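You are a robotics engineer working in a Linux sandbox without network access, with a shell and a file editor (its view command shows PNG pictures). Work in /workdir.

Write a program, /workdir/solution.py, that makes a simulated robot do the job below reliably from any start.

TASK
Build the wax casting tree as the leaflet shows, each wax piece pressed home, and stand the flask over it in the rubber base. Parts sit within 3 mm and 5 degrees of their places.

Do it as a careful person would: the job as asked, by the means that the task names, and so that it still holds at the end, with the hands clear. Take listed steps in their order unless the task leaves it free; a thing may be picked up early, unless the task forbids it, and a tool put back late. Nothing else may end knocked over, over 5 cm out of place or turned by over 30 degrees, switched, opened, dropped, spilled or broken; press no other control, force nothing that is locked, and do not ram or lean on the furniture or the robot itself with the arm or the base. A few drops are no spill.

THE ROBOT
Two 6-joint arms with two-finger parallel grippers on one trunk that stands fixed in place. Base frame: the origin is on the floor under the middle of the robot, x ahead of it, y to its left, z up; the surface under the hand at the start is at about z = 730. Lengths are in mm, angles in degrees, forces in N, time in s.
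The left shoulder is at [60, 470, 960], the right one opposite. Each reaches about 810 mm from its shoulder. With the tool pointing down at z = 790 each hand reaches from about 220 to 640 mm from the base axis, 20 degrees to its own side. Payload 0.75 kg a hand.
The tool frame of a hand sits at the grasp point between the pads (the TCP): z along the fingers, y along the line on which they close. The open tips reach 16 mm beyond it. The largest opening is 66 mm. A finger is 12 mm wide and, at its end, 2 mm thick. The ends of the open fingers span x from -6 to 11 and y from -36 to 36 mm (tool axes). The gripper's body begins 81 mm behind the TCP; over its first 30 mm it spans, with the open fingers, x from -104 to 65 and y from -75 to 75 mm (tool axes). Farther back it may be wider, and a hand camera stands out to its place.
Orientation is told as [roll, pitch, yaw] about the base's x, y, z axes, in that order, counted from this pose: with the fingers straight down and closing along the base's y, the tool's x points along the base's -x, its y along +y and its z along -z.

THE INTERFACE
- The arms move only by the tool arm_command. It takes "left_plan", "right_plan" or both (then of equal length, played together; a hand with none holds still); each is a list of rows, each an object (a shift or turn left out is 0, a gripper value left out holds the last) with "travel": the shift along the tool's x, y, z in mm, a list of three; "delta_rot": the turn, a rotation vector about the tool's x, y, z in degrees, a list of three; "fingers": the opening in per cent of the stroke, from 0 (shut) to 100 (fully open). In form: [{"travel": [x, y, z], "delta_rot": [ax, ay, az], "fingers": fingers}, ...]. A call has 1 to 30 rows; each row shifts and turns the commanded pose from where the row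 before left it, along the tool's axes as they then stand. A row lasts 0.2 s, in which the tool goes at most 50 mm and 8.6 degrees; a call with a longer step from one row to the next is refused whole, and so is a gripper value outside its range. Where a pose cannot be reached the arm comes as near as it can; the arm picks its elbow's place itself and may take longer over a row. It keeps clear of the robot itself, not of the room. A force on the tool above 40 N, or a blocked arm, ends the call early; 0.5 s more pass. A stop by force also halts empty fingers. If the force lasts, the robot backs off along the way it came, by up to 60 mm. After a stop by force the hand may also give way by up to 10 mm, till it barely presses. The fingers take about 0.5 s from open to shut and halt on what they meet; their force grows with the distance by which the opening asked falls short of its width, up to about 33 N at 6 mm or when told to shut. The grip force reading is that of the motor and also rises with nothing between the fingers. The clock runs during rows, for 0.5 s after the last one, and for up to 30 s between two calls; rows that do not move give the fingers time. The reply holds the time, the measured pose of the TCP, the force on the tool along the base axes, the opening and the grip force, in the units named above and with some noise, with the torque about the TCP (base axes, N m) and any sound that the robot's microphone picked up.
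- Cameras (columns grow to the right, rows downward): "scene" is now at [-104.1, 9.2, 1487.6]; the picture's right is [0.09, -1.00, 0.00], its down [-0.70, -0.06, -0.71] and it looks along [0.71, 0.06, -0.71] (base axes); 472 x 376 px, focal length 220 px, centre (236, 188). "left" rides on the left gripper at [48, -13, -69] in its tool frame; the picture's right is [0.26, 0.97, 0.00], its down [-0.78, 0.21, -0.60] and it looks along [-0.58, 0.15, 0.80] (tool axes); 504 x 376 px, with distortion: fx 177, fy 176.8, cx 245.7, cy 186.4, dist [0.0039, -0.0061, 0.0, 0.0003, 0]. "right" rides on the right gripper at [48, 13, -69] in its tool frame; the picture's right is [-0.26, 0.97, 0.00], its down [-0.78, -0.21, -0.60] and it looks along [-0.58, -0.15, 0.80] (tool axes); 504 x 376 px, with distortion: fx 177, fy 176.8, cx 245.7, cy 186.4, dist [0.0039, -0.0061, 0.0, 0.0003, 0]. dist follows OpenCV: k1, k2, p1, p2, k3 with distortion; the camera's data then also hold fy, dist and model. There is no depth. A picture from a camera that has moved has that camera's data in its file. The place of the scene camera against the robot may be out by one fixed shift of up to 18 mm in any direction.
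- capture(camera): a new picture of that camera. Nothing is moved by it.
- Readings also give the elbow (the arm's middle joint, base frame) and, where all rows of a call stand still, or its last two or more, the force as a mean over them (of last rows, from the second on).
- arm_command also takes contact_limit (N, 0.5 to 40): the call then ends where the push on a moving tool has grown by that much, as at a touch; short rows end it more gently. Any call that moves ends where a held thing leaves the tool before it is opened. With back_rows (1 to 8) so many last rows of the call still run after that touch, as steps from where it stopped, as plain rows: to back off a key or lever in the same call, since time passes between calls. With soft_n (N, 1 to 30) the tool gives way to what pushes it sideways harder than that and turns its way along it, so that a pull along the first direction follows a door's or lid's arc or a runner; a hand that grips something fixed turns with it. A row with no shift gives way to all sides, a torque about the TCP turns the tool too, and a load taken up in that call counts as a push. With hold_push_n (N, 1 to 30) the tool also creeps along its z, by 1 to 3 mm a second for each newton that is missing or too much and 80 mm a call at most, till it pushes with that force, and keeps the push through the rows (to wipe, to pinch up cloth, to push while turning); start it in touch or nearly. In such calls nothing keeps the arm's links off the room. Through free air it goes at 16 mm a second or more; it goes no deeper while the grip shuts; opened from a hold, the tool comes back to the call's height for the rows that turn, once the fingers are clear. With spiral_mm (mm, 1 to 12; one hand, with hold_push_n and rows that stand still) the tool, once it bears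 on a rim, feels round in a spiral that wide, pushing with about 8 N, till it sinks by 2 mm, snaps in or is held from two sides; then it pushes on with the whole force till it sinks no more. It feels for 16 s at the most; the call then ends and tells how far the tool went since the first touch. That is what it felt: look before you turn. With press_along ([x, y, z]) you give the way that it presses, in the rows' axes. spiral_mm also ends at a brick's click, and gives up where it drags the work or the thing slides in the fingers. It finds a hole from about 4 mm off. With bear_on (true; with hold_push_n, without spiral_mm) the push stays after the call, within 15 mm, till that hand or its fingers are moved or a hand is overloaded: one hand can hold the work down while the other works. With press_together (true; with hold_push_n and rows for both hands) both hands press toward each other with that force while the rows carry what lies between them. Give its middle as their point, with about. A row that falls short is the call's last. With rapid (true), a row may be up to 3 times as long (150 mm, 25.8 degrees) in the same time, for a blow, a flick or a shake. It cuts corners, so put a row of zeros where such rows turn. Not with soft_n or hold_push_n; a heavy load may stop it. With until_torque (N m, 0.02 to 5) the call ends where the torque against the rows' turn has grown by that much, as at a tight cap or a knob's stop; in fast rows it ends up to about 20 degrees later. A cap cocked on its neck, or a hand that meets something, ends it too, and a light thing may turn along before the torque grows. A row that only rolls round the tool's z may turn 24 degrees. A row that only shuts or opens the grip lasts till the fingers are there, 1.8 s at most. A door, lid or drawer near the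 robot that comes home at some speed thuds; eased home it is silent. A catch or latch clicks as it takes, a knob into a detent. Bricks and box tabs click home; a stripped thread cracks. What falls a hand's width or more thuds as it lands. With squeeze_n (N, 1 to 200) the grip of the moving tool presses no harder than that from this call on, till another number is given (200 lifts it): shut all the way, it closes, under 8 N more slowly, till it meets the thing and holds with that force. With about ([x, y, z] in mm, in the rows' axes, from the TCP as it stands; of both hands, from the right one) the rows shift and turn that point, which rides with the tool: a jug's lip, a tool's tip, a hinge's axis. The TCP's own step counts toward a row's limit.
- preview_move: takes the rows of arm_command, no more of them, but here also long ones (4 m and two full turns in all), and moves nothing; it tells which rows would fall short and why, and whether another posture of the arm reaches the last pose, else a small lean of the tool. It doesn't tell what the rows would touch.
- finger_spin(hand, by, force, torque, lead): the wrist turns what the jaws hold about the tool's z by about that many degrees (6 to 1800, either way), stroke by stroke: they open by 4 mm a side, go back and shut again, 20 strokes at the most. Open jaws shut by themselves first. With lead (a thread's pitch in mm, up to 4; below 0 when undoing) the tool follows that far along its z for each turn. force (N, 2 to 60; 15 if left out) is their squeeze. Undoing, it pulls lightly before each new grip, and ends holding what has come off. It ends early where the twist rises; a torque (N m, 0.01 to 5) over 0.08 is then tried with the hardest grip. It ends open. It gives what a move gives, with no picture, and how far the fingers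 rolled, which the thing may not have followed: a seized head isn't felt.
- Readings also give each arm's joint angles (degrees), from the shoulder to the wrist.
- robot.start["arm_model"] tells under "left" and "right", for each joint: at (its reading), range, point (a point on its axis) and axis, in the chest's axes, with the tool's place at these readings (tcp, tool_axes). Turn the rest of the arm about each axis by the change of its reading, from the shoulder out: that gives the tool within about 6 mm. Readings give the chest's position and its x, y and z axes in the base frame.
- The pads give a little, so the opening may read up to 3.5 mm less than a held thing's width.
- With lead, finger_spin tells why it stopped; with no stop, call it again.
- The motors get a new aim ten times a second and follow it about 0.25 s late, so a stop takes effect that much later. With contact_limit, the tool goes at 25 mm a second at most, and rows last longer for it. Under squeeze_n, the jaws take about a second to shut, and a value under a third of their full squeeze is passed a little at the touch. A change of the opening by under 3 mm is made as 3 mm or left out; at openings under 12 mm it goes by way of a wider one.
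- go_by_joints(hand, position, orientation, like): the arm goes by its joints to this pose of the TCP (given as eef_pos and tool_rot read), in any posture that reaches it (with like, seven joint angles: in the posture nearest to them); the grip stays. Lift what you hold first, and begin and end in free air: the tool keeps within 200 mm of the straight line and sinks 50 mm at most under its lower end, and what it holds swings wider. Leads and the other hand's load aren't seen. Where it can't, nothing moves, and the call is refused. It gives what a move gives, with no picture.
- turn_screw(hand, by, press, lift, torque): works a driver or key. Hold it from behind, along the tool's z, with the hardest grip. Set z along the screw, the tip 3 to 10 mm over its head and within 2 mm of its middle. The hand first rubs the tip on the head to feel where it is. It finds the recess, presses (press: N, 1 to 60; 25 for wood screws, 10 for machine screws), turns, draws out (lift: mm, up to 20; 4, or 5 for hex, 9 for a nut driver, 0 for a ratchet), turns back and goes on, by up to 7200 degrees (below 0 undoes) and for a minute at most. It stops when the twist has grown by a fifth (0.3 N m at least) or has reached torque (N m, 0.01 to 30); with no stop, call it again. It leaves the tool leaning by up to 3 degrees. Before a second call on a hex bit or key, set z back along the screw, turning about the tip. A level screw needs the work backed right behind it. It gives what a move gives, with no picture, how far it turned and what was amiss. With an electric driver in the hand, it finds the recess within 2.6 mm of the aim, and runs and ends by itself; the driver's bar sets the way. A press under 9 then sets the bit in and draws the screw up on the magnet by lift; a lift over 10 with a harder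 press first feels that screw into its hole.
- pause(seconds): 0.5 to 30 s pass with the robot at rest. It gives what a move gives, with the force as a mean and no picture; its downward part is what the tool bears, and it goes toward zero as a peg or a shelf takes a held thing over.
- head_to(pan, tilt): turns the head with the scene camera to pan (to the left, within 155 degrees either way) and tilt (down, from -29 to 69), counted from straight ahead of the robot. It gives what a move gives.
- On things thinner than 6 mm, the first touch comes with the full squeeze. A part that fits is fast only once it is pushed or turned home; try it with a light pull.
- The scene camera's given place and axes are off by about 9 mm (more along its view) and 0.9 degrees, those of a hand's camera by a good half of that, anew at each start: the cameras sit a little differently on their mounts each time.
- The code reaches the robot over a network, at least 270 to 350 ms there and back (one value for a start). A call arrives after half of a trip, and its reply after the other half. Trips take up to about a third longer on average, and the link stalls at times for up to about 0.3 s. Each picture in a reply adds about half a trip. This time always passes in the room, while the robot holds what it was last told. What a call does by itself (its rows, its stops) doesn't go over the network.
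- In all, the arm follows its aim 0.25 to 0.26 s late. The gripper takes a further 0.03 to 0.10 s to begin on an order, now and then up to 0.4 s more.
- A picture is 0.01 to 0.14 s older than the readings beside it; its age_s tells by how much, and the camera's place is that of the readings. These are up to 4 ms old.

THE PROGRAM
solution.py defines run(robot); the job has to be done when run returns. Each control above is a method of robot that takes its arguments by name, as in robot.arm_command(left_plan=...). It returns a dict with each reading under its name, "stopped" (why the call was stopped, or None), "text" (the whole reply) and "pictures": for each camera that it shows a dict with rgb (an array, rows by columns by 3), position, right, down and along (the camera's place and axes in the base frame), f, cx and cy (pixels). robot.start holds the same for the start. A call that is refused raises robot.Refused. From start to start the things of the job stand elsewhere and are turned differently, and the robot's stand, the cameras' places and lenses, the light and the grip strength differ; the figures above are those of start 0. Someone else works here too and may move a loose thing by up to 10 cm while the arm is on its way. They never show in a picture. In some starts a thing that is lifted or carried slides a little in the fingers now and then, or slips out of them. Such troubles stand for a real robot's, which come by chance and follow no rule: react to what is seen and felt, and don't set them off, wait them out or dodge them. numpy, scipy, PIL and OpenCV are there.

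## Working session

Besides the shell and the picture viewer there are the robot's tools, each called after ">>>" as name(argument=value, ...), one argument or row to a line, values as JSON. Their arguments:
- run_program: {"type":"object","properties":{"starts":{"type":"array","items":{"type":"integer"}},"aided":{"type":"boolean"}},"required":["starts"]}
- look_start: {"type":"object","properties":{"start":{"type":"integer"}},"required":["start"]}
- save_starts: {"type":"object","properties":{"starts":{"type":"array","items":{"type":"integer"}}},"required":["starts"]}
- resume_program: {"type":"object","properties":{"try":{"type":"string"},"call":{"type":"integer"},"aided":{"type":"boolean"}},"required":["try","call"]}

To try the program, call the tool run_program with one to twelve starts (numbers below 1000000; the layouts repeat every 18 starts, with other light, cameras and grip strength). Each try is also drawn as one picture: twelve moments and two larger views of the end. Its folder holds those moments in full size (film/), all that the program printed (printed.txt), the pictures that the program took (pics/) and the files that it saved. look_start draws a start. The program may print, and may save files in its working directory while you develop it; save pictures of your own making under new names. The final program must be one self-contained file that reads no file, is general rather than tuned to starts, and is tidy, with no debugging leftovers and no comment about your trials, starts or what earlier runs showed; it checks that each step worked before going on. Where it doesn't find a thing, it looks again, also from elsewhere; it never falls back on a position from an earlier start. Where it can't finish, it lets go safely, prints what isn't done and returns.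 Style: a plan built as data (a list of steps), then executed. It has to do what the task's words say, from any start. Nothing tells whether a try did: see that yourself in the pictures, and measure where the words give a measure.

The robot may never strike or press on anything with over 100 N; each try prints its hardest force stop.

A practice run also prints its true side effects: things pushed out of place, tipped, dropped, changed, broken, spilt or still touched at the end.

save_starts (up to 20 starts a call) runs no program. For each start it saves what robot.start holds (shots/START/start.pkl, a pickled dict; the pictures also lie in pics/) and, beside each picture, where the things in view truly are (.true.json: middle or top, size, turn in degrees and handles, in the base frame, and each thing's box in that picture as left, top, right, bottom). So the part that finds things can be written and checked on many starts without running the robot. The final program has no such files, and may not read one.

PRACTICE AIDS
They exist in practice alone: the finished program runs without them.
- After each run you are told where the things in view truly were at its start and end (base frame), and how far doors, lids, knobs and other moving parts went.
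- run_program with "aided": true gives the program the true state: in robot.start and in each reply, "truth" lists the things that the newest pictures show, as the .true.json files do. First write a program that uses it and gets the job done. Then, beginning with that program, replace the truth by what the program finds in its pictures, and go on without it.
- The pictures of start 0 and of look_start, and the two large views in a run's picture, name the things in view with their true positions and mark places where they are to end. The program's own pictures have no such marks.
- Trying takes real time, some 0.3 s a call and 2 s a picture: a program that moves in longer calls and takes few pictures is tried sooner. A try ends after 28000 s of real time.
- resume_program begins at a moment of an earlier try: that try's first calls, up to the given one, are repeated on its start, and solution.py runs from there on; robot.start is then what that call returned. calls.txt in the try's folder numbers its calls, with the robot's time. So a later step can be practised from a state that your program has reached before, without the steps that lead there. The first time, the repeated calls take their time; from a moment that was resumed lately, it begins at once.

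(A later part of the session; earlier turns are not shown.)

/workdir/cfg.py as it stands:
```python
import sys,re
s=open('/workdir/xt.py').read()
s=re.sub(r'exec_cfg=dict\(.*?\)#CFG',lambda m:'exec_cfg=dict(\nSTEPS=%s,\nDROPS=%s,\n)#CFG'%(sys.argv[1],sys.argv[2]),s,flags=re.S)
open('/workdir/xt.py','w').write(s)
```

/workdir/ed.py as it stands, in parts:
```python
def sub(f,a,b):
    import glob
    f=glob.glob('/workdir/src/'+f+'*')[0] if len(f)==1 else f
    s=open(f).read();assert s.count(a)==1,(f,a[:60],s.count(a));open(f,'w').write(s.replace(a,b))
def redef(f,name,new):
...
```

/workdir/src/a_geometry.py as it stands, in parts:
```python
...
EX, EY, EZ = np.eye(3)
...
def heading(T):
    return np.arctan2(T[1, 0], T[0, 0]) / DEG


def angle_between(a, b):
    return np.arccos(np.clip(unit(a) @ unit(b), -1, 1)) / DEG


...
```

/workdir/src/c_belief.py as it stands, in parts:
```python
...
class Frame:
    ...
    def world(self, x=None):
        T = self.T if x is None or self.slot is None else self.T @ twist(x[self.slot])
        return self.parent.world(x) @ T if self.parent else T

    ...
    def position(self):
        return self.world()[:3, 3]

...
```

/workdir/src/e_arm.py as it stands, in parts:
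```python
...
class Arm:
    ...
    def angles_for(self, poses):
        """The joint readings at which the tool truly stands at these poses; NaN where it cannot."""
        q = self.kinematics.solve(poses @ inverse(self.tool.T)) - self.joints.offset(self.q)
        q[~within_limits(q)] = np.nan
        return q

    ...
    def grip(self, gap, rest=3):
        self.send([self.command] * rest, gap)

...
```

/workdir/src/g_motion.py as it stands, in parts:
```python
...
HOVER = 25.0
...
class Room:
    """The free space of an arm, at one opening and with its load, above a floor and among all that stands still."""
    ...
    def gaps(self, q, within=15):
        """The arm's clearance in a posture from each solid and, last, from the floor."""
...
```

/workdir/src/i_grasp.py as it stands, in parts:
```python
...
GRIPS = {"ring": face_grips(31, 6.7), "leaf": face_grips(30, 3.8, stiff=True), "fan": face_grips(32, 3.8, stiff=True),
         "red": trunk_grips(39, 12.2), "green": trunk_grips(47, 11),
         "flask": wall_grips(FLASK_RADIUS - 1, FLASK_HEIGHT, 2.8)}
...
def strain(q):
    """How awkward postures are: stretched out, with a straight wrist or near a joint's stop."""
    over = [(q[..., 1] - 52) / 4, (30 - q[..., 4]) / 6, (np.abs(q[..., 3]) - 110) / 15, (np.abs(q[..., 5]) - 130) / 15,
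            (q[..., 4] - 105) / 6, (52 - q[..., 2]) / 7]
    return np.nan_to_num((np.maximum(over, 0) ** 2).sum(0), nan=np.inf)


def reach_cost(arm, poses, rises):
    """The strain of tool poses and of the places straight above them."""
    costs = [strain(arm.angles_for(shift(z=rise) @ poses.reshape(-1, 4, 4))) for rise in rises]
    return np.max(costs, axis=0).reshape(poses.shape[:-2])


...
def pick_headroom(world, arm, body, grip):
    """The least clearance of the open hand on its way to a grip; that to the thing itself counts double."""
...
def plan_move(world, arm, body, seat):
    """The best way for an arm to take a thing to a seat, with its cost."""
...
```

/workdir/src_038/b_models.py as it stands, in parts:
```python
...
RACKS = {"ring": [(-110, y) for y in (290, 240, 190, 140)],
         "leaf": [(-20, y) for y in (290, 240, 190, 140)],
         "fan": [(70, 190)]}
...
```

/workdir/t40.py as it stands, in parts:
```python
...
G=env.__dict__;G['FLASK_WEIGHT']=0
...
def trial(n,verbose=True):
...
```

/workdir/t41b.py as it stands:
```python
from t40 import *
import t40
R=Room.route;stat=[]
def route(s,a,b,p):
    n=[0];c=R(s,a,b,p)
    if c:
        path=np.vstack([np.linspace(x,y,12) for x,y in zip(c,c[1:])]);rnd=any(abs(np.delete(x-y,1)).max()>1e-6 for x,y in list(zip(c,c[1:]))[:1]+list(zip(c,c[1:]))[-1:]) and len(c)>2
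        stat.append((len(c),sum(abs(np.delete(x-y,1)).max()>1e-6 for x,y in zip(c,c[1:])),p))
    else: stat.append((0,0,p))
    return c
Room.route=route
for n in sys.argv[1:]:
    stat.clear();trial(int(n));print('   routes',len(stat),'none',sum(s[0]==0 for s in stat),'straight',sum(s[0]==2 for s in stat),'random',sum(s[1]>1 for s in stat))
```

```bash
cd /workdir; cat mk.sh; cat env.py; cat fake.py; diff src_038/i_grasp.py src/i_grasp.py | head -220; tail -22 src/i_grasp.py
```

```text
#!/bin/bash
# usage: mk.sh [experiment.py]  -> solution.py with the dev wrapper ; mk.sh final -> clean
cd /workdir
if [ "$1" = final ]; then cat src/*.py > solution.py; else cat src/*.py xk.py $1 dev.py > solution.py; fi
python3 -c "import ast;ast.parse(open('solution.py').read())" && wc -l solution.py
import glob,pickle,sys,time
exec(''.join(open(f).read() for f in sorted(glob.glob('/workdir/src/*.py'))))
from tools import up,save,grid,plot,rot,rd
np.set_printoptions(suppress=True,precision=2,linewidth=160)
def dev(run):
    path=(glob.glob(f'/workdir/runs/{run}/dev.pkl') or glob.glob(f'/workdir/runs/{run}*/dev.pkl'))[0];Z={};C={}
    class U(pickle.Unpickler):
        def persistent_load(s,i):
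            if i not in C:
                if i//60 not in Z: Z[i//60]=np.load(path[:-7]+'rgb_%d.npz'%(i//60))
                C[i]=Z[i//60]['arr_%d'%(i%60)]
            return C[i]
    return U(open(path,'rb')).load()
def toolpose(r,h): return pose(Rotation.from_euler('xyz',r[h+'_tool_rot'],degrees=True).as_matrix()@TOOL_DOWN,r[h+'_eef_pos'])
def series(D,h):
    S=D['log'][0][2];K=Kinematics(S['arm_model'][h],np.array(S['chest position']));C=toolpose(S,h);out=[]
    for i,(n,k,r) in enumerate(D['log']):
        if n!='arm_command' or h+'_plan' not in k: continue
        for row in k[h+'_plan']: C=C@twist(np.r_[np.round(row.get('travel',[0]*3),1),np.radians(row.get('delta_rot',[0]*3))])
        raw=np.array(r[h+'_joint angles'])[JOINTS];q=K.polish(raw,toolpose(r,h));c=K.polish(K.solve(C)[0],C)
        T,P,A=K.chain(q);tau=np.cross(A,T[:3,3]-P)@r[h+'_force']/1000+A@r[h+'_torque']
        if r['stopped']: C=toolpose(r,h)
        out.append(dict(i=i,t=r['time_s'],raw=raw,q=q,c=c,tau=tau,F=np.array(r[h+'_force']),p=T[:3,3]))
    return {k:np.array([o[k] for o in out]) for k in out[0]}
def series2(D,h):
    S=D['log'][0][2];K=Kinematics(S['arm_model'][h],np.array(S['chest position']));C=toolpose(S,h);out=[]
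    for i,(n,k,r) in enumerate(D['log']):
        if h+'_eef_pos' not in r: continue
        for row in k.get(h+'_plan',[]): C=C@twist(np.r_[np.round(row.get('travel',[0]*3),1),np.radians(row.get('delta_rot',[0]*3))])
        raw=np.array(r[h+'_joint angles'])[JOINTS];q=K.polish(raw,toolpose(r,h));c=K.polish(K.solve(C)[0],C)
        T,P,A=K.chain(q);F=np.array(r.get(h+'_mean force',r[h+'_force']));M=np.array(r[h+'_torque']);Jv=np.cross(A,P[4]-P)/1000
        if r.get('stopped'): C=toolpose(r,h)
        out.append(dict(i=i,t=r['time_s'],raw=raw,q=q,c=c,tau=Jv@F+A@M,F=F,M=M,p=T[:3,3],Jv=Jv,A=A))
    return {k:np.array([o[k] for o in out]) for k in out[0]}
_x=open('/workdir/xk_old.py').read();exec(_x[_x.index('def _named'):_x.index('def spiral')])
class Rb: pass
SURV={1:2444,3:2019,4:2149,10:1827,17:2026}
def survey(s): return unstash(Rb(),'survey_%d'%SURV[s])
# offline stand-in for the robot: kinematics + friction bands only, no pictures
from env import *
from tools import load
class Fake:
    class Refused(Exception): pass
    def __init__(s,n):
        s.start=S=load(n);s.K={h:Kinematics(S['arm_model'][h],np.array(S['chest position'])) for h in('left','right')}
        s.C={h:toolpose(S,h) for h in s.K};s.q={h:s.K[h].polish(np.array(S[h+'_joint angles'])[JOINTS],s.C[h]) for h in s.K};s.c={h:s.q[h].copy() for h in s.K}
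        s.gap={h:66. for h in s.K};s.t=0;s.calls=s.pics=0;s.W=None;s.width=lambda h:0;s.after=lambda h:None
        s.mount={h:inverse(s.C[h])@picture_pose(S['pictures'][h]) for h in s.K};s.worst=(99,)
    def reply(s):
        r={'stopped':None,'text':'','time_s':s.t}
        for h,K in s.K.items():
            T,P,A=K.chain(s.q[h]);r[h+'_eef_pos']=T[:3,3];r[h+'_tool_rot']=Rotation.from_matrix(T[:3,:3]@TOOL_DOWN.T).as_euler('xyz',degrees=True)
            a=np.zeros(7);a[JOINTS]=s.q[h];r[h+'_joint angles']=a;r[h+'_finger_gap']=s.gap[h];r[h+'_grasp_force']=0
            w=np.linalg.solve(np.c_[np.cross(A,P[4]-P)/1000,A],-FRICTION_SHOWN*STIFFNESS*(s.c[h]-s.q[h]));r[h+'_force']=w[:3];r[h+'_torque']=w[3:]
        return r
    def arm_command(s,left_plan=None,right_plan=None,**k):
        h='left' if left_plan else 'right';rows=left_plan or right_plan;assert len(rows)<=30;K=s.K[h]
        for row in rows:
            tv,dr=np.array(row.get('travel',[0]*3)),np.array(row.get('delta_rot',[0]*3));assert np.linalg.norm(tv)<=50 and np.linalg.norm(dr)<=8.6
            s.C[h]=s.C[h]@twist(np.r_[tv,dr*DEG]);s.c[h]=K.polish(s.c[h],s.C[h],4);s.q[h]=np.clip(s.q[h],s.c[h]-BAND[1],s.c[h]-BAND[0])
            if 'fingers' in row: s.gap[h]=max(row['fingers']*.66,s.width(h) if row['fingers']<5 else 0)
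        dt=len(rows)*.2+.9;s.t+=dt;s.calls+=1;s.q[h]=s.c[h]+(s.q[h]-s.c[h])*np.exp(-1.5/CREEP)
        r=s.reply();r['heard']=s.after(h);return r
    def pause(s,seconds): s.t+=seconds;return s.reply()
    def head_to(s,**k): return s.reply()
    def capture(s,camera):
        s.pics+=1;s.t+=1;p=dict(s.start['pictures'][camera])
        if camera!='scene':
            T=s.K[camera].forward(s.q[camera])@s.mount[camera];p.update(position=T[:3,3],right=T[:3,0],down=T[:3,1],along=T[:3,2])
        return {'pictures':{camera:p}}
10c10
<     def __init__(self, frame, tilt, width, opening, cost, aligns, askew=0, bite=5, low=False):
---
>     def __init__(self, frame, tilt, width, opening, cost, aligns, askew=0, bite=5, low=False, roll=0):
13c13
<         self.hold = frame @ lean(0, tilt) @ shift(-3, 0, bite - 16)
---
>         self.hold = frame @ lean(0, tilt, roll) @ shift(-3, 0, bite - 16)
25,30c25,35
< def edge_grips(height, width, lying):
<     """Grips on the edges of a flat piece; lying is the height of these edges when it lies on the board."""
<     grips = [Grip(spin(side) @ shift(z=height), tilt, width, width + 14, 8 + abs(tilt - 42) / 5, (50, 50, 50))
<              for side, tilt in box((0, 180), range(22, 73, 5))]
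<     return grips + [Grip(spin(side) @ shift(lying - 6.3, 0, height), tilt, width, width + 12, 60 + abs(tilt - 66) / 5,
<                          (50, 50, 50), low=True) for side, tilt in box((0, 180), range(50, 87, 4))]
---
> def edge_grips(height, width):
>     return [Grip(spin(side) @ shift(z=height), tilt, width, width + 14, 8 + abs(tilt - 42) / 5, (50, 50, 50))
>             for side, tilt in box((0, 180), range(22, 73, 5))]
> 
> 
> def low_grips(name, tilts):
>     """Grips on the edges of a flat piece that lies on the board."""
>     height, width, lying = EDGES[name]
>     return [Grip(spin(side) @ shift(lying - 5 - abs(90 - tilt) / 20, 0, height), tilt, width, width + 12,
>                  abs(tilt - np.median(tilts)) / 3, (50, 50, 50), low=True, roll=roll)
>             for side, tilt, roll in box((0, 180), tilts, (0, 180))]
44,46c49,56
< GRIPS = {"ring": face_grips(31, 6.7) + edge_grips(25, 21.6, 3.3),
<          "leaf": face_grips(30, 3.8, stiff=True) + edge_grips(26.5, 16.2, 2.5),
<          "fan": face_grips(32, 3.8, stiff=True) + edge_grips(35.5, 20.8, 2.3),
---
> def cup_grips(cups, top):
>     return [Grip(shift(x, y, top - 4) @ spin(side), tilt, 10.2, 22, 10, (1, 50, 50))
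>             for x, y in cups for side, tilt in box(range(0, 360, 15), range(65, 140, 15))]
> 
> 
> # Where a flat piece is widest, how wide it is there, and how high its edges lie when it is on its side.
> EDGES = {"ring": (25, 21.6, 3.3), "leaf": (26.5, 16.2, 2.5), "fan": (35.5, 20.8, 2.3)}
> GRIPS = {"ring": face_grips(31, 6.7), "leaf": face_grips(30, 3.8, stiff=True), "fan": face_grips(32, 3.8, stiff=True),
48a59,66
> GRIPS |= {name: GRIPS[name] + edge_grips(*EDGES[name][:2]) + low_grips(name, range(46, 65, 4)) for name in RACKS}
> # These grips only serve to set a thing down in a handier way.
> ROUGH_GRIPS = {"red": cup_grips(RED_CUPS, RED_CUP_TOP), "green": cup_grips(GREEN_CUPS, GREEN_CUP_TOP), "flask": [],
>                **{name: low_grips(name, range(66, 115, 8)) for name in RACKS}}
> # How a thing is set down on the bare board: how far it leans, and how it is turned about its own axis.
> RESTS = {"red": (48, 45), "green": (56, 0), "flask": (0, 0), **{name: (90, 0) for name in RACKS}}
> HANDY_YAWS = (265, 285, 305)
> SQUARE, FLAT = spins(0, 90, 180, 270), spins(0, 180)
52c70
<     """A place for a thing: its pose there, the turns that look alike, and how it goes in.
---
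>     """A place for a thing: its frame, the attitudes that the thing may take in it, and how it goes in.
54c72,73
<     depth: how far it sinks in. rise: the height it is brought in at. play: how far off it may seem once it is in.
---
>     depth: how far it sinks in; 0 on the bare board. rise: the height it is brought in at.
>     play: how far off it may seem once it is in.
57,58c76,77
<     def __init__(self, parent, T, turns, depth=PEG, rise=PEG + HOVER, play=2.5, snaps=True):
<         self.parent, self.T, self.turns, self.play = parent, T, turns, play
---
>     def __init__(self, parent, T, attitudes, depth=PEG, rise=PEG + HOVER, play=2.5, snaps=True):
>         self.parent, self.T, self.attitudes, self.play = parent, T, attitudes, play
66c85
<     """An arm takes a thing by a grip to a seat, where it stands at one of the seat's turns."""
---
>     """An arm takes a thing by a grip to a seat, where it stands in one of the seat's attitudes."""
68,69c87,88
<     def __init__(self, arm, body, grip, seat, turn_):
<         self.arm, self.body, self.grip, self.seat, self.turn = arm, body, grip, seat, turn_
---
>     def __init__(self, arm, body, grip, seat, attitude):
>         self.arm, self.body, self.grip, self.seat, self.attitude = arm, body, grip, seat, attitude
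75c94
<         The thing is upright, but high up it may lean towards the arm to spare that a full stretch.
---
>         High up, the thing may lean towards the arm to spare that a full stretch.
77c96
<         foot, hold = self.seat.world() @ shift(z=rise), spin(self.turn) @ inverse(self.body.T)
---
>         foot, hold = self.seat.world() @ shift(z=rise), self.attitude @ inverse(self.body.T)
116c135
<     room = headroom(world, arm, body, grip.opening, raised(T, 5 * grip.low))
---
>     room = headroom(world, arm, body, grip.opening, raised(T, 7 * grip.low))
142,143c161,162
< def is_upright(body):
<     return angle_between(body.world()[:3, 2], EZ) < 30
---
> def slant(body):
>     return angle_between(body.world()[:3, 2], EZ)
148,149c167,169
<     upright = is_upright(body)
<     grips = [grip for grip in GRIPS[body.name] if not (grip.low if upright else grip.askew)]
---
>     upright = slant(body) < 30
>     grips = [grip for grip in GRIPS[body.name] + ROUGH_GRIPS[body.name] * (not seat.depth)
>              if (upright or not grip.askew) and not (grip.low and (upright or seat.snaps))]
151d170
<     places = seat.world() @ np.array([spin(angle) for angle in seat.turns]) @ np.array([[grip.hold] for grip in grips])
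152a172,175
>     grips, costs = list(itertools.compress(grips, costs < 100)), costs[costs < 100]
>     if not grips:
>         return np.inf, None
>     places = seat.world() @ seat.attitudes @ np.array([[grip.hold] for grip in grips])
157c180
<     return cost, index and Move(arm, body, grips[index[0]], seat, seat.turns[index[1]])
---
>     return cost, index and Move(arm, body, grips[index[0]], seat, seat.attitudes[index[1]])
160,161c183,184
< def stands(world, body):
<     """The free holes on the board where a wax part can be stood for a new grip."""
---
> def neighbours(world, body):
>     """The middles on the board and the radii of all things but one."""
164c187,192
<     apart = 3 + body.shape.half[1] + np.array([thing.shape.half[1] for thing in others])
---
>     return middles, np.array([thing.shape.half[1] for thing in others])
> 
> 
> def stands(world, body):
>     """The free holes on the board where a wax part can be stood for a new grip."""
>     middles, radii = neighbours(world, body)
166,167c194,195
<         yaws = (0, -20, 20) if is_upright(body) else (0, -20, 20, -45, 45, 90)
<         holes, turns = itertools.chain(*RACKS.values()), (0, 180)
---
>         yaws = (0, -20, 20) if slant(body) < 30 else (0, -20, 20, -45, 45, 90)
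>         holes, attitudes = itertools.chain(*RACKS.values(), PUCKS), FLAT
169,171c197,214
<         holes, yaws, turns = [] if body is world.flask else PUCKS, (0,), (0, 90, 180, 270)
<     return [Seat(world.board, shift(x, y, RACK_TOP - PEG) @ spin(yaw), turns, snaps=False)
<             for x, y in holes if (cdist([(x, y)], middles) > apart).all() for yaw in yaws]
---
>         holes, yaws, attitudes = [] if body is world.flask else PUCKS, (0,), SQUARE
>     return [Seat(world.board, shift(x, y, RACK_TOP - PEG) @ spin(yaw), attitudes, snaps=False) for x, y in holes
>             if (cdist([(x, y)], middles) > radii + body.shape.half[1] + 3).all() for yaw in yaws]
> 
> 
> def clearings(world, body, yaws=range(0, 360, 30)):
>     """Some of the roomiest spots on the bare board, where a thing can be set down with its top towards the yaws."""
>     tilt, turn_ = RESTS[body.name]
>     rest = spin(tilt, EY) @ spin(turn_)
>     corners = carry(rest, body.shape.corners)
>     rest = shift(-corners[:, 0].mean(), 0, 3 - corners[:, 2].min()) @ rest
>     attitudes = (spins(*yaws)[:, None] @ rest @ SQUARE).reshape(-1, 4, 4)
>     middles, radii = neighbours(world, body)
>     spots = box(range(-120, 90, 20), range(-270, 70, 20))
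>     spots = spots[cdist(spots, PUCKS).min(1) > body.shape.half[1] + 25]
>     room = (cdist(spots, middles) - radii).min(1) + world.rng.uniform(0, 70, len(spots))
>     roomiest = spots[np.argsort(-room)[::3][:8]]
>     return [Seat(world.board, shift(x, y), attitudes, depth=0, snaps=False) for x, y in roomiest]
187,190c230,233
< def plan_stow(world, arm):
<     """The best move of the held piece to a stand, or None."""
<     moves = [Move(arm, arm.held, arm.move.grip, stand, yaw) for stand in stands(world, arm.held) for yaw in stand.turns]
<     goals = np.reshape([move.goal(0) for move in moves], (-1, 4, 4))
---
> def plan_stow(world, arm, seats):
>     """The best move of the held thing to one of the seats, or None."""
>     moves = [Move(arm, arm.held, arm.move.grip, seat, attitude) for seat in seats for attitude in seat.attitudes]
>     goals = np.reshape([move.seat.world() @ move.attitude @ inverse(arm.held.T) for move in moves], (-1, 4, 4))
195a239,254
> def plan_rescue(world, body, seat):
>     """A move that sets a thing down in a handier way, or clears another one out of its way; or None."""
>     def urgency(thing):
>         if thing is body:
>             return 0 if slant(body) > 70 else 100
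>         return cdist([thing.middle[:2]], [body.middle[:2], seat.world()[:2, 3]]).min() - thing.shape.half[1]
> 
>     loose = [thing for thing in world.things if thing is body or thing.name in LOOSE and not thing.placed]
>     for thing in sorted((thing for thing in loose if urgency(thing) <= 100), key=urgency):
>         for spot in clearings(world, thing, HANDY_YAWS):
>             cost, move = min((plan_move(world, arm, thing, spot) for arm in world.arms), key=by_cost)
>             if cost < 60:
>                 return move
>     return None
> 
> 
211c270,273
<     raise Lost(bodies[0], "cannot be taken to its place")
---
>     move = plan_rescue(world, bodies[0], seats[0])
>     if not move:
>         raise Lost(bodies[0], "cannot be taken to its place")
>     return move
            return world.arms[index[0]], grips[index[1]], (1 - share) * angle
    raise Trouble("no way to turn the tree")


def plan_stance(world):
    """Which arm sets the flat pieces, and how far the base is turned to bring their cups within its reach."""
    red = shift(z=BOSS_TOP - PEG)
    green = red @ shift(z=RED_TOP - PEG)
    seats = np.array([red @ shift(x, y, RED_CUP_TOP - PEG) for x, y in RED_CUPS]
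                     + [green @ shift(x, y, GREEN_CUP_TOP - PEG) for x, y in GREEN_CUPS])
    holds = np.array([grip.hold for grip in GRIPS["ring"] if grip.cost < 5 and not grip.askew])
    takes = {name: np.array([grip.take for grip in GRIPS[name] if grip.cost < 15]) for name in RACKS}
    pieces = [piece.world() @ takes[name] for name in RACKS for piece in world.stock[name]]
    options = []
    for arm in world.arms:
        relays = sum(reach_cost(arm, poses, [0]).min() > 15 for poses in pieces)
        for angle in (0, -20, 20, -28, 28, -36, 36):
            worst = reach_cost(arm, world.board.world() @ spin(angle) @ seats[:, None] @ holds, [0]).min(1).max()
            options.append((worst + 3 * relays + (4 + abs(angle) / 20) * bool(angle), arm, angle))
    return min(options, key=by_cost)[1:]
```

```bash
cd /workdir; export OMP_NUM_THREADS=1 OPENBLAS_NUM_THREADS=1; cat > t123.py <<'E'
from t40 import *
import t40
o=G['plan_step']
def ps(world,name,seats):
    try: 
        m=o(world,name,seats);print('step',name,m.arm.name,m.body.name,m.body.position.round(),m.seat.world()[:3,3].round(),flush=True);return m
    except Lost:
        print('LOST',name,world.builder.name,heading(world.base.T))
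        seats=[s for s in seats if not s.filled]
        for body in [b for b in world.stock[name] if not b.placed]:
            arm=world.builder
            grips=[g for g in GRIPS[name] if not g.low]
            takes=body.world()@np.array([g.take for g in grips])
            c=reach_cost(arm,takes,(0,HOVER))/2+[g.cost for g in grips]+(takes[:,2,1]/.2)**2
            print(body.position.round(),'take min',c.min())
            for s in seats:
                pl=s.world()@s.attitudes@np.array([[g.hold] for g in grips]);pc=reach_cost(arm,pl,(0,min(s.rise,80)))
                print('  seat',s.world()[:3,3].round(),pc.min(),(pc+c[:,None]).min(),plan_move(world,arm,body,s)[0])
        raise SystemExit
G['plan_step']=ps
trial(int(sys.argv[1]))
E
python3 t123.py 6
```

```text
step red right red [ 601. -111.  739.] [570.  20. 752.]
LOST ring left -19.37098315308983
[460. 310. 744.] take min 0.0001678072178629743
  seat [595.  11. 772.] 3.465230448647032 15.908699064564962 15.908699064564962
  seat [579.  45. 772.] 0.12220264068789491 9.769133777296616 inf
  seat [545.  29. 772.] 0.0 9.683957746173364 9.683957746173364
  seat [561.  -5. 772.] 1.5264679417003173 12.597774009473877 inf
[460. 260. 744.] take min 7.301429925637006e-12
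  seat [595.  11. 772.] 3.465230448647032 13.95534699108671 13.95534699108671
  seat [579.  45. 772.] 0.12220264068789491 8.525177688947009 inf
  seat [545.  29. 772.] 0.0 8.440001657823757 8.440001657823757
  seat [561.  -5. 772.] 1.5264679417003173 11.35381792112427 inf
[460. 210. 744.] take min 7.301429925637006e-12
  seat [595.  11. 772.] 3.465230448647032 13.200959154142707 13.200959154142707
  seat [579.  45. 772.] 0.12220264068789491 8.170436947880468 inf
  seat [545.  29. 772.] 0.0 8.085260916757216 8.085260916757216
  seat [561.  -5. 772.] 1.5264679417003173 10.999077180057728 inf
[460. 160. 744.] take min 7.301429925637006e-12
  seat [595.  11. 772.] 3.465230448647032 12.98655187599672 12.98655187599672
  seat [579.  45. 772.] 0.12220264068789491 8.122202640811826 inf
  seat [545.  29. 772.] 0.0 8.037026609688574 8.037026609688574
  seat [561.  -5. 772.] 1.5264679417003173 10.809348945904064 inf
```

```bash
cd /workdir; export OMP_NUM_THREADS=1 OPENBLAS_NUM_THREADS=1; cat src/g_motion.py | sed -n 1,110p; mkdir -p /tmp/o38; sed 's#/workdir/src/#/workdir/src_038/#' env.py > /tmp/o38/env.py; cp t40.py fake.py t41b.py /tmp/o38/; cd /workdir; PYTHONPATH=/tmp/o38:/workdir python3 /tmp/o38/t40.py 6
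```

```text
# -------------------------------------------------------------------------------------- motion

PARKED = np.array([0, 0, 105, 0, 62, 0.0])
HOVER = 25.0
STRAY = 100.0  # how far someone else may move a loose thing
SWAY = 4.0  # the room that a carried thing gets to sag and swing, for each newton of its weight


class Room:
    """The free space of an arm, at one opening and with its load, above a floor and among all that stands still."""

    def __init__(self, world, arm, gap, spare=(), alone=False, floor=0):
        bodies = [body for body in world.things + world.fixtures if body not in spare and body is not arm.held]
        solids, other = [(body.shape, body.world(), 0) for body in bodies], world.other(arm)
        descent, parts = (other.move.seat.rise, other.parts + [other.held]) if other.held else (0, other.parts)
        for drop in () if alone else np.linspace(0, descent, int(descent / 35 + 1.9)):
            solids += [(body.shape, shift(z=-drop) @ body.world(), 6) for body in parts]
        self.solids = [(shape, inverse(T), margin) for shape, T, margin in solids]
        self.bounds = np.array([[*carry(T, shape.middle), shape.radius + margin] for shape, T, margin in solids])
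        loose = [body for body in bodies if body.name in LOOSE and not body.placed]
        self.loose = np.reshape([[*body.middle[:2], carry(body.world(), body.shape.corners)[:, 2].max(),
                                  body.shape.half[0]] for body in loose], (-1, 4))
        self.arm, self.gap, self.floor, self.rng = arm, gap, floor, world.rng
        probes = carry(arm.held.T, arm.held.shape.probes) if arm.held and arm.held not in spare else []
        self.load = np.array([[*probe, 0 if alone else SWAY * arm.weight] for probe in probes])

    def gaps(self, q, within=15):
        """The arm's clearance in a posture from each solid and, last, from the floor."""
        points, radii = self.arm.balls(q, self.gap, self.load)
        gaps = np.minimum(np.r_[(cdist(self.bounds[:, :3], points) - radii).min(1) - self.bounds[:, 3],
                                (points[:, 2] - radii).min() - self.floor], within)
        for i in np.flatnonzero(gaps[:-1] < within):
            shape, T, margin = self.solids[i]
            gaps[i] = shape.clearance(carry(T, points), radii + margin, within)
        return gaps

    def at(self, q, within=15):
        return -np.inf if np.isnan(q).any() else self.gaps(q, within).min()

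    def leeway(self, q, stray=STRAY):
        """The arm's clearance in a posture, wherever the loose things may have strayed to."""
        points, radii = self.arm.balls(q, self.gap, self.load)
        aside = cdist(self.loose[:, :2], points[:, :2]) - self.loose[:, 3:] - stray
        return (np.maximum(aside, points[:, 2] - self.loose[:, 2:3]) - radii).min(initial=STRAY)

    def route(self, start, goal, patience):
        """The corners of a free joint path, or None.

        Two trees grow from its ends: first upwards, to pass high over the loose things, then by chance.
        """
        place = lambda q: self.arm.kinematics.forward(q)[:2, 3]
        ends = [(q, self.gaps(q, 20) - 0.5, place(q), self.leeway(q) - 5) for q in (start, goal)]

        def clear(q, need):
            eased = np.minimum(*(gaps + need / 12 * np.abs(q - end).max() for end, gaps, _, _ in ends))
            return (self.gaps(q, 20) > np.minimum(need, eased)).all()

        def aloft(q):
            return self.leeway(q) > min(20, *(room + max(np.hypot(*place(q) - xy) - 25, 0) for _, _, xy, room in ends))

        def free(a, b):
            return all(aloft(q) and clear(q, 16) if attempt < 24 else clear(q, 16 - attempt / 40)
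                       for q in self.rng.permutation(np.linspace(a, b, int(np.abs(b - a).max() / 1.2) + 2)))

        trees = [[start]], [[goal]]
        for attempt in range(patience if ends[1][1].min() > -1 else 0):
            mine, theirs = trees[attempt % 2], trees[1 - attempt % 2]
            if attempt:
                path = mine[-1] if attempt < 24 else mine[self.rng.integers(len(mine))]
                step = np.array([0, -3.0, 0, 0, 0, 0]) + self.rng.normal(size=6) * (attempt >= 24) * [3, 3, 4, 5, 5, 5]
                q = path[-1] + step * (1 if attempt < 24 else self.rng.uniform(0.4, 3))
                if not (within_limits(q) and free(path[-1], q)):
                    continue
                mine.append(path + [q])
            rest = theirs[-1] if attempt < 24 else min(theirs, key=lambda way: way[-1][1] + self.rng.normal(0, 8))
            if free(mine[-1][-1], rest[-1]):
                corners = (mine[-1] + rest[::-1])[::-1 if attempt % 2 else 1]
                for i in range(len(corners) - 2, 0, -1):
                    if free(corners[i - 1], corners[i + 1]):
                        del corners[i]
                return corners
        return None


def check_hold(arm):
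    if arm.held and arm.gap < arm.move.grip.width * 0.5 - 0.5:
        raise Lost(arm.held)


def is_parked(arm):
    return np.abs(arm.q - PARKED).max() < 5


def travel(world, arm, goal, gap=None, speed=35, priority=True, floor=0):
    """Takes an arm to a posture round all obstacles; an empty hand goes to the given opening.

    An arm with priority has the other one parked if that is in its way.
    """
    other = world.other(arm)
    priority = priority and not other.held and not is_parked(other)
    for _ in range(3):
        corners = Room(world, arm, max(arm.gap, gap or 0), floor=floor).route(arm.q, goal, 16 if priority else 300)
        if corners:
            done = arm.follow([q for a, b in zip(corners, corners[1:]) for q in arm.glide(a, b, speed)], gap)
            check_hold(arm)
            if done:
                return
        elif priority:
            priority = False
            with contextlib.suppress(Trouble):Traceback (most recent call last):
  File "/tmp/o38/t40.py", line 1, in <module>
    from fake import *
  File "/tmp/o38/fake.py", line 2, in <module>
    from env import *
  File "/tmp/o38/env.py", line 2, in <module>
    exec(''.join(open(f).read() for f in sorted(glob.glob('/workdir/src_038/*.py'))))
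    ~~~~^^^^^^^^^^^^^^^^^^^^^^^^^^^^^^^^^^^^^^^^^^^^^^^^^^^^^^^^^^^^^^^^^^^^^^^^^^^^^
  File "<string>", line 11, in <module>
ModuleNotFoundError: No module named 'cv2'
```

```bash
cd /workdir; export OMP_NUM_THREADS=1 OPENBLAS_NUM_THREADS=1; PYTHONPATH=/tmp/o38:/workdir:$PYTHONPATH python3 /tmp/o38/t40.py 6 &
cat > t124.py <<'E'
from t40 import *
import t40
def ps(world,name,seats,o=G['plan_step']):
    try: return o(world,name,seats)
    except Lost:
        arm=world.builder;body=world.stock[name][3]
        print('red',world.red.world().round(2),'base',world.base.world().round(2))
        for t in world.things: print(t.name,t.position.round())
        for s in seats:
            grips=[g for g in GRIPS[name] if not g.low and not g.askew and g.width<10]
            for g in grips[::2]:
                for a in s.attitudes:
                    T=s.world()@a@g.hold;q=arm.angles_for(T[None])[0]
                    if np.isnan(q).any(): continue
                    room=Room(world,arm,g.width+9,spare=[body],alone=True);gp=room.gaps(q,8);bodies=[b for b in world.things+world.fixtures if b is not body]
                    print(s.world()[:3,3].round(),'tilt %.0f'%angle_between(-g.hold[:3,2],EZ),'strain %.1f'%strain(q),'room %.1f'%gp.min(),bodies[gp.argmin()].name if gp.argmin()<len(bodies) else 'floor')
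        raise SystemExit
G['plan_step']=ps
trial(6)
E
python3 t124.py; wait
```

```text
red [[  0.94   0.33   0.   570.  ]
 [ -0.33   0.94   0.    20.  ]
 [  0.    -0.     1.   752.  ]
 [  0.     0.     0.     1.  ]] base [[  0.94   0.33   0.   570.  ]
 [ -0.33   0.94   0.    20.  ]
 [  0.    -0.     1.   739.  ]
 [  0.     0.     0.     1.  ]]
board [570.  20. 739.]
base [570.  20. 739.]
ring [460. 310. 744.]
ring [460. 260. 744.]
ring [460. 210. 744.]
ring [460. 160. 744.]
leaf [550. 310. 744.]
leaf [550. 260. 744.]
leaf [550. 210. 744.]
leaf [550. 160. 744.]
fan [640. 210. 744.]
red [570.  20. 752.]
green [442.  68. 739.]
flask [ 609. -260.  739.]Traceback (most recent call last):
  File "/tmp/o38/t40.py", line 41, in <module>
    for n in sys.argv[1:]: trial(int(n))
                           ~~~~~^^^^^^^^
  File "/tmp/o38/t40.py", line 35, in trial
    act(W,*args)
    ~~~^^^^^^^^^
  File "<string>", line 2052, in fill
  File "/tmp/o38/t40.py", line 16, in <lambda>
    o=G[name];G[name]=lambda *a,**k:f(o,*a,**k);return o
                                    ~^^^^^^^^^^
  File "/tmp/o38/t40.py", line 19, in ins
    cur['m']=m;g=m.grip;q=m.arm.exact(m.seat.world()@m.attitude@g.hold)
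                                                     ^^^^^^^^^^
AttributeError: 'Move' object has no attribute 'attitude'
```

```bash
cd /workdir; export OMP_NUM_THREADS=1 OPENBLAS_NUM_THREADS=1; 
cat > t124.py <<'E'
from t40 import *
import t40
def ps(world,name,seats,o=G['plan_step']):
    try: return o(world,name,seats)
    except Lost:
        arm=world.builder;body=world.stock[name][3]
        grips=[g for g in GRIPS[name] if not g.low]
        print(len(seats),len(grips))
        for s in seats:
            pl=s.world()@s.attitudes@np.array([[g.hold] for g in grips]);pc=reach_cost(arm,pl,(0,min(s.rise,80)))+np.array([g.cost for g in grips])[:,None]
            for k in np.argsort(pc,axis=None)[:400:25]:
                    i,j=np.unravel_index(k,pc.shape);g=grips[i]
                    T=pl[i,j];q=arm.angles_for(T[None])[0]
                    if np.isnan(q).any(): continue
                    room=Room(world,arm,g.width+9,spare=[body],alone=True);gp=room.gaps(q,8);bodies=[b for b in world.things+world.fixtures if b is not body]
                    print(s.world()[:3,3].round(),'tilt %.0f'%angle_between(-g.hold[:3,2],EZ),'w',g.width,'ask',g.askew,'cost %.1f'%pc[i,j],'room %.1f'%gp.min(),bodies[gp.argmin()].name if gp.argmin()<len(bodies) else 'floor','pick %.1f'%pick_headroom(world,arm,body,g))
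        raise SystemExit
G['plan_step']=ps
trial(6)
E
python3 t124.py; grep -n "def angles_for" -A12 src/e_arm.py; grep -n "def box" -A5 src/a*
```

```text
4 148
[595.  11. 772.] tilt 47 w 21.6 ask 0 cost 13.0 room 8.0 board pick 8.0
[579.  45. 772.] tilt 42 w 21.6 ask 0 cost 8.1 room 1.4 red pick -inf
[545.  29. 772.] tilt 42 w 21.6 ask 0 cost 8.0 room 8.0 board pick 8.0
[561.  -5. 772.] tilt 47 w 21.6 ask 0 cost 10.8 room 1.4 red pick 8.0
206:    def angles_for(self, poses):
207-        """The joint readings at which the tool truly stands at these poses; NaN where it cannot."""
208-        q = self.kinematics.solve(poses @ inverse(self.tool.T)) - self.joints.offset(self.q)
209-        q[~within_limits(q)] = np.nan
210-        return q
211-
212-    def exact(self, T):
213-        q = self.kinematics.solve(T @ inverse(self.tool.T))[0]
214-        if np.isnan(q).any():
215-            raise Trouble(f"the {self.name} arm cannot reach")
216-        q = self.kinematics.polish(q, T @ inverse(self.tool.T))
217-        return q - self.joints.offset(q - self.joints.offset(q))
218-
108:def box(*ranges):
109-    return np.array(list(itertools.product(*ranges)), float)
110-
111-
112-def circle(radius, sides):
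113-    t = np.arange(sides + 1) * 2 * np.pi / sides
```

```bash
cd /workdir; export OMP_NUM_THREADS=1 OPENBLAS_NUM_THREADS=1; grep -n "GRIPS\[" src/*.py; cat > p.py <<'E'
from ed import *
sub('i','''    holds = np.array([grip.hold for grip in GRIPS["ring"] if grip.cost < 5 and not grip.askew])
    takes = {name: np.array([grip.take for grip in GRIPS[name] if grip.cost < 15]) for name in RACKS}
''','''    holds = np.array([grip.hold for grip in GRIPS["ring"] if grip.cost < 5 and not (grip.askew or grip.low)])
    takes = {name: np.array([grip.take for grip in GRIPS[name] if grip.cost < 15 and not grip.low]) for name in RACKS}
''')
redef('e','Arm.pose_at','')
E
python3 p.py; sed -n 195,207p src/e_arm.py; (python3 t41b.py 6 7 9 16 0 1 3 5 > o1.txt 2>&1 &) ; python3 t41b.py 4 8 10 11 12 13 14 15 17 > o2.txt 2>&1; sleep 5; cat o1.txt o2.txt | cut -c1-420
```

```text
src/i_grasp.py:59:GRIPS |= {name: GRIPS[name] + edge_grips(*EDGES[name][:2]) + low_grips(name, range(46, 65, 4)) for name in RACKS}
src/i_grasp.py:168:    grips = [grip for grip in GRIPS[body.name] + ROUGH_GRIPS[body.name] * (not seat.depth)
src/i_grasp.py:284:    grips = [grip for grip in GRIPS[handle.name] if not (grip.askew or grip.low)]
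src/i_grasp.py:302:    holds = np.array([grip.hold for grip in GRIPS["ring"] if grip.cost < 5 and not grip.askew])
src/i_grasp.py:303:    takes = {name: np.array([grip.take for grip in GRIPS[name] if grip.cost < 15]) for name in RACKS}
        for link, a, b in zip(self.links, points[[1, 2]], points[[2, 4]]):
            link.T = pose(np.c_[np.cross(axes[1], unit(b - a)), axes[1], unit(b - a)], a)

    def view(self):
        picture = self.world.ask("capture", camera=self.name)["pictures"][self.name]
        self.moved_to(self.kinematics.polish(self.q, picture_pose(picture) @ inverse(self.mount)))
        return View(picture, self.camera)

    def angles_for(self, poses):
        """The joint readings at which the tool truly stands at these poses; NaN where it cannot."""
        q = self.kinematics.solve(poses @ inverse(self.tool.T)) - self.joints.offset(self.q)
        q[~within_limits(q)] = np.nan
        return q
6 cpu 25 sim 951 calls 274 pics 161 Rred t45 s60 b28 o213; TURN 27; Lring t47 s59 b30 o130; Lring t42 s58 b36 o168; Lring t42 s52 b29 o121; Lring t42 s50 b29 o159; Lgreen t35 s53 b39 o168; Lleaf t42 s53 b37 o140; Lleaf t47 s55 b35 o132; Lleaf t42 s49 b36 o143; Lleaf t42 s45 b32 o129; Lfan t42 EDGE s35 b32 RELAY o190; Lfan t42 s49 b38 o146; TURN 1; Rflask t48 s48 b28 o233
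   routes 51 none 3 straight 16 random 2
7 cpu 30 sim 940 calls 261 pics 151 Rred t35 s55 b32 o215; TURN 27; Lring t57 s65 b24 o157; Lring t52 s63 b28 o185; Lring t47 s58 b26 o151; Lring t42 s56 b32 o149; Rgreen t35 s52 b40 o202; Lleaf t52 s57 b28 o123; Lleaf t57 s60 b27 o127; Lleaf t47 s54 b33 o140; Lleaf t42 s52 b36 o134; Lfan t42 EDGE s35 b32 RELAY o207; Lfan t47 s55 b36 o146; TURN 1; Rflask t40 s44 b33 o244
   routes 55 none 5 straight 12 random 3
9 cpu 23 sim 954 calls 269 pics 158 Rred t35 s52 b67 o192; TURN 19; Lring t47 s60 b28 o177; Lring t42 s58 b33 o163; Lring t42 s53 b27 o185; Lring t42 s50 b26 o173; Rgreen t35 s39 b51 o138; Lleaf t42 s54 b36 o152; Lleaf t47 s55 b32 o119; Lleaf t42 s49 b34 o149; Lleaf t42 s46 b30 o162; Lfan t42 s50 b36 o161; TURN 1; Rflask t20 s34 b64 o244
   routes 51 none 5 straight 15 random 6
16 cpu 21 sim 965 calls 275 pics 160 Rred t35 s48 b56 o188; TURN 19; Lring t47 s60 b28 o158; Lring t42 s58 b33 o151; Lring t42 s53 b27 o167; Lring t42 s50 b26 o152; Rgreen t35 s36 b41 o148; Lleaf t42 s54 b36 o154; Lleaf t47 s55 b33 o152; Lleaf t42 s49 b34 o148; Lleaf t42 s46 b30 o142; Lfan t42 s50 b37 o141; TURN 1; Rflask t20 s40 b80 o265
   routes 52 none 5 straight 18 random 6
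0 cpu 20 sim 803 calls 230 pics 126 Lred t35 s49 b56 o183; TURN 0; Lring t42 s45 b43 o172; Lring t42 s46 b46 o228; Lring t42 s39 b40 o164; Lring t42 s40 b43 o146; Lgreen t35 s39 b47 o189; Lleaf t42 s36 b44 o160; Lleaf t42 s42 b48 o167; Lleaf t42 s38 b49 o171; Lleaf t42 s33 b45 o148; Lfan t37 s36 b49 o157; TURN 0; Rflask t40 s45 b38 o241
   routes 48 none 4 straight 19 random 8
1 cpu 23 sim 916 calls 263 pics 152 Rred t35 s53 b78 o264; TURN 0; Lring t42 s58 b42 o163; Lring t42 s58 b44 o169; Lring t42 s50 b35 o135; Lring t42 s49 b38 o155; Rgreen t35 s37 b57 o178; Lleaf t42 s49 b42 o159; Lleaf t42 s56 b49 o150; Lleaf t42 s49 b45 o163; Lleaf t42 s44 b40 o136; Lfan t37 s50 b50 o142; TURN 0; Rflask t20 s37 b61 o264
   routes 50 none 5 straight 13 random 2
3 cpu 26 sim 888 calls 253 pics 142 Rred t35 s41 b49 o200; TURN 0; Lring t42 s58 b42 o162; Lring t42 s57 b43 o199; Lring t42 s50 b35 o132; Lring t42 s49 b37 o154; Rgreen t35 s31 b41 o169; Lleaf t42 s49 b42 o157; Lleaf t42 s55 b48 o145; Lleaf t42 s48 b44 o146; Lleaf t42 s43 b39 o136; Lfan t37 s49 b50 o160; TURN 0; Rflask t20 s27 b59 o224
   routes 50 none 5 straight 15 random 4
5 cpu 14 sim 761 calls 217 pics 120 Rred t45 s61 b45 o202; TURN 0; Lring t42 s45 b43 o124; Lring t42 s46 b46 o172; Lring t42 s39 b40 o135; Lring t42 s40 b44 o149; Lgreen t35 s35 b34 o179; Lleaf t42 s36 b44 o140; Lleaf t42 s41 b48 o126; Lleaf t42 s38 b49 o147; Lleaf t42 s33 b44 o153; Lfan t37 s36 b49 o145; TURN 0; Rflask t40 s46 b34 o245
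   routes 46 none 3 straight 19 random 3
4 cpu 20 sim 932 calls 251 pics 131 Rred t35 s50 b67 o264; TURN 0; Rring t22 s44 b55 o219; Rring t42 s46 b55 o205; Rring t42 s38 b49 o242; Rring t42 s41 b53 o235; Rgreen t35 s33 b42 o167; Rleaf t42 s41 b57 o185; Rleaf t42 s35 b53 o142; Rleaf t52 s35 b58 o168; Lleaf t42 s40 b35 RELAY o144; Rleaf t42 s39 b59 o210; Rfan t47 k-25 s36 b58 o182; TURN 0; Rflask t20 s28 b47 o228
   routes 63 none 10 straight 20 random 2
8 cpu 20 sim 788 calls 227 pics 132 Rred t35 s45 b35 o208; TURN 0; Lring t42 s58 b46 o122; Lring t42 s58 b49 o187; Lring t42 s49 b40 o167; Lring t42 s50 b43 o152; Rgreen t35 s45 b52 o165; Lleaf t42 s49 b46 o125; Lleaf t42 s55 b52 o123; Lleaf t42 s49 b50 o144; Lleaf t42 s44 b45 o164; Lfan t37 s49 b54 o143; TURN 0; Rflask t20 s38 b56 o275
   routes 48 none 4 straight 17 random 2
10 cpu 18 sim 769 calls 220 pics 124 Rred t35 s49 b32 o197; TURN 0; Lring t42 s50 b43 o152; Lring t42 s51 b46 o147; Lring t42 s44 b39 o153; Lring t42 s44 b43 o186; Rgreen t35 s46 b39 o151; Lleaf t42 s42 b44 o140; Lleaf t42 s47 b49 o130; Lleaf t42 s43 b48 o155; Lleaf t42 s38 b44 o142; Lfan t37 s42 b50 o136; TURN 0; Rflask t30 s41 b46 o245
   routes 48 none 4 straight 18 random 3
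11 cpu 29 sim 1121 calls 303 pics 158 Rred t35 s46 b50 o266; TURN 0; Lring t42 s51 b53 RELAY o196; Rring t22 k-17 s49 b58 o217; Rring t32 s50 b56 o248; Rring t42 s41 b47 o207; Rring t52 k-9 s45 b55 o206; Rgreen t35 s47 b67 o204; Rleaf t42 s45 b56 o108; Rleaf t47 s39 b52 o198; Lleaf t42 s42 b53 RELAY o168; Rleaf t42 s36 b53 o193; Lleaf t42 s42 b53 RELAY o178; Rleaf t42 s42 b57 o176; Lfan t42 EDGE s42 b43 RELAY o161; R
   routes 74 none 11 straight 18 random 3
12 cpu 27 sim 835 calls 237 pics 134 Lred t35 s51 b33 o213; TURN 0; Lring t42 s57 b45 o151; Lring t42 s58 b48 o204; Lring t42 s49 b40 o192; Lring t42 s50 b43 o186; Rgreen t35 s51 b65 o172; Lleaf t42 s48 b46 o141; Lleaf t42 s55 b52 o192; Lleaf t42 s49 b49 o147; Lleaf t42 s43 b44 o140; Lfan t37 s49 b53 o155; TURN 0; Rflask t20 s39 b62 o225
   routes 48 none 4 straight 16 random 4
13 cpu 18 sim 803 calls 227 pics 126 Rred t35 s53 b55 o208; TURN 0; Lring t42 s44 b37 o177; Lring t42 s44 b40 o195; Lring t42 s38 b34 o149; Lring t42 s38 b37 o144; Rgreen t35 s49 b59 o176; Lleaf t42 s35 b38 o158; Lleaf t42 s40 b42 o171; Lleaf t42 s36 b42 o145; Lleaf t42 s32 b38 o161; Lfan t37 s35 b44 o181; TURN 0; Rflask t20 s40 b57 o234
   routes 50 none 5 straight 19 random 2
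14 cpu 25 sim 859 calls 251 pics 146 Rred t35 s41 b37 o195; TURN 0; Lring t42 s50 b38 o129; Lring t42 s50 b40 o156; Lring t42 s43 b33 o120; Lring t42 s43 b36 o137; Lgreen t35 s41 b33 o168; Lleaf t42 s42 b39 o118; Lleaf t42 s46 b44 o113; Lleaf t42 s41 b42 o162; Lleaf t42 s37 b38 o140; Lfan t37 s41 b46 o158; TURN 0; Rflask t20 s33 b50 o266
   routes 46 none 3 straight 13 random 4
15 cpu 21 sim 1025 calls 275 pics 146 Rred t35 s49 b68 o182; TURN 0; Rring t27 s40 b47 o201; Rring t42 s42 b48 o185; Rring t52 s37 b47 o222; Rring t47 s37 b48 o198; Rgreen t35 s39 b60 o228; Rleaf t42 s36 b50 o143; Rleaf t42 s31 b46 o179; Rleaf t52 s31 b51 o161; Lleaf t42 s35 b30 RELAY o136; Rleaf t42 s34 b51 o153; Lfan t42 s35 b30 RELAY o163; Rfan t37 s31 b50 o173; TURN 0; Rflask t20 s36 b58 o227
   routes 68 none 11 straight 16 random 2
17 cpu 16 sim 796 calls 223 pics 122 Rred t35 s48 b26 o181; TURN 0; Lring t42 s50 b43 o131; Lring t42 s51 b46 o172; Lring t42 s43 b39 o129; Lring t42 s44 b42 o147; Rgreen t35 s46 b39 o149; Lleaf t42 s42 b44 o134; Lleaf t42 s47 b49 o105; Lleaf t42 s43 b48 o153; Lleaf t42 s38 b43 o137; Lfan t37 s42 b50 o157; TURN 0; Rflask t30 s41 b47 o283
   routes 48 none 4 straight 18 random 3
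```

```bash
cd /workdir; cp -r src src_041; python3 cfg.py "{}" "{}"; ./mk.sh xt.py; cat xt.py | head -80
```

```text
2378 solution.py
# tracing (development only)
RESUME=None
def _doubt(self, other):
    J = adjoint(inverse(self.world())) @ (self.jacobian() - other.jacobian())
    return np.sqrt(np.diag(J @ self.belief.P @ J.T))
Frame.doubt=_doubt
START=int(os.getcwd().split('start')[-1].split('_')[0]) if 'start' in os.getcwd() else -1
exec_cfg=dict(
STEPS={},
DROPS={},
)#CFG
STEPS=exec_cfg['STEPS'].get(START);DROPS=list(exec_cfg['DROPS'].get(START,[]));COUNT={}
def _follow(o,arm,path,gap=None,relax=True):
    if arm.held and DEV.get('drop') is not None and len(path)>9 and np.abs(path[-1]-arm.q).max()>6:
        k=max(1,int(DEV['drop']*len(path)));DEV['drop']=None;o(arm,path[:k]);log('  DROP at',carry(inverse(DEV['W'].board.world()),arm.held.position).round(0))
        arm.grip(arm.gap+14,rest=4);arm.grip(0,rest=4)
        if k<len(path): return o(arm,path[k:],gap,relax)
        return True
    return o(arm,path,gap,relax)
hook('follow',_follow,Arm)
def _plan(o,W):
    p=o(W)
    if STEPS: p=[p[i] for i in STEPS]
    DEV['plan']=p;DEV['W']=W
    return [(w,(lambda W,*a,i=i,f=f:_step(i,f,W,*a)),a) for i,(w,f,a) in enumerate(p)]
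def _step(i,f,W,*a):
    DEV['step']=i;log('=== step',i,DEV['plan'][i][0],'cpu %.0f'%_tm.process_time())
    if 0<i<4 or i>7: stash(W)
    return f(W,*a)
hook('make_plan',_plan)
def _pick(o,W,m):
    g=m.grip;log('PICK',m.arm.name,m.body.name,'at',carry(inverse(W.board.world()),m.body.position).round(1),'tilt %.0f askew %d'%(angle_between(-g.hold[:3,2],EZ),g.askew),'to',m.seat.T[:3,3],'relay' if m.seat.parent is W.board else '','EDGE' if g.width>15 else '','LOW' if g.low else '','cpu %.0f'%_tm.process_time())
    DEV['m']=m;o(W,m);n=m.body.name
    if not getattr(m.body,'was_picked',0):
        m.body.was_picked=1;COUNT[n]=COUNT.get(n,0)+1
        for d in DROPS:
            if d[:2]==(n,COUNT[n]): DEV['drop']=d[2]
    log(' held: gap %.1f slip'%m.arm.gap,_slip(m.arm),'F',m.arm.force.round(0))
def _slip(arm):
    b=arm.held;g=arm.move.grip;x=untwist(inverse(inverse(g.hold)@g.frame)@b.T@g.frame);x[3:]/=DEG;return x.round(1)
hook('pick',_pick)
def _shut(o,arm,body,grip):
    x=untwist(inverse(body.world()@grip.take)@arm.tool.world());x[3:]/=DEG
    try: o(arm,body,grip)
    finally: log(' shut: off',x.round(1),'gap %.1f'%arm.gap,'F',arm.force.round(0))
hook('shut_on',_shut)
def _at(arm):
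    m=DEV['m'];return rel(m.body,m.seat.world()@m.attitude)
def _study(o,W,arm,eyes,*a):
    DEV['note']='study';n=len(DEV['fits'])
    try: o(W,arm,eyes,*a)
    finally:
        b=DEV['m'].body;log('  study',''.join(str(int(f['ok'])) for f in DEV['fits'][n:]),'sup %.2f/%d f%.2f'%(b.support,b.samples,b.footing),'at',_at(arm),'sd',b.doubt(DEV['m'].seat.parent)[:3].round(2),'slip',_slip(arm) if arm.held else '')
hook('study',_study)
def _obs(o,W,arm,seat):
    ok=o(W,arm,seat);log('  observer',ok,carry(inverse(seat.world()),W.other(arm).camera.position).round(0),'own',carry(inverse(seat.world()),arm.camera.position).round(0));return ok
hook('post_observer',_obs)
def _tr(arm):
    if arm.held:
        m=DEV['m'];u=unit((m.seat.world()[:3,3]-arm.kinematics.shoulder)*[1,1,0]);d=m.body.position-m.seat.world()[:3,3]
        DEV.setdefault('tr',[]).append('(%.1f %.1f|%.1f|%.0f)'%(d@u,d@np.cross(EZ,u),_at(arm)[2],arm.force[2]))
def _flush(): t=' '.join(DEV.get('tr',[]));DEV['tr']=[];return t
def _nudge(o,arm,*a): o(arm,*a);_tr(arm)
hook('nudge',_nudge,Arm)
def _press(o,arm,g,p,f,sway=0): o(arm,g,p,f,sway);DEV.setdefault('tr',[]).append('%d%s:'%(f,'~' if sway else ''));_tr(arm)
hook('press',_press,Arm)
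def _lower(o,W,m,*a):
    r=None
    try: r=o(W,m,*a);return r
    finally: log('  lower',r,_flush())
hook('lower',_lower)
def _dip(o,W,m,e):
    _tr(m.arm);DEV['dip']=True
    try: return o(W,m,e)
    finally: DEV['dip']=False;log('  dip',_flush())
hook('hook_in',_dip)
def _slide(o,arm,*a,**k):
    o(arm,*a,**k)
    if DEV.get('dip'): _tr(arm);DEV['tr'].append('%.1f°'%np.hypot(*_at(arm)[3:5]))
hook('slide',_slide,Arm)
```

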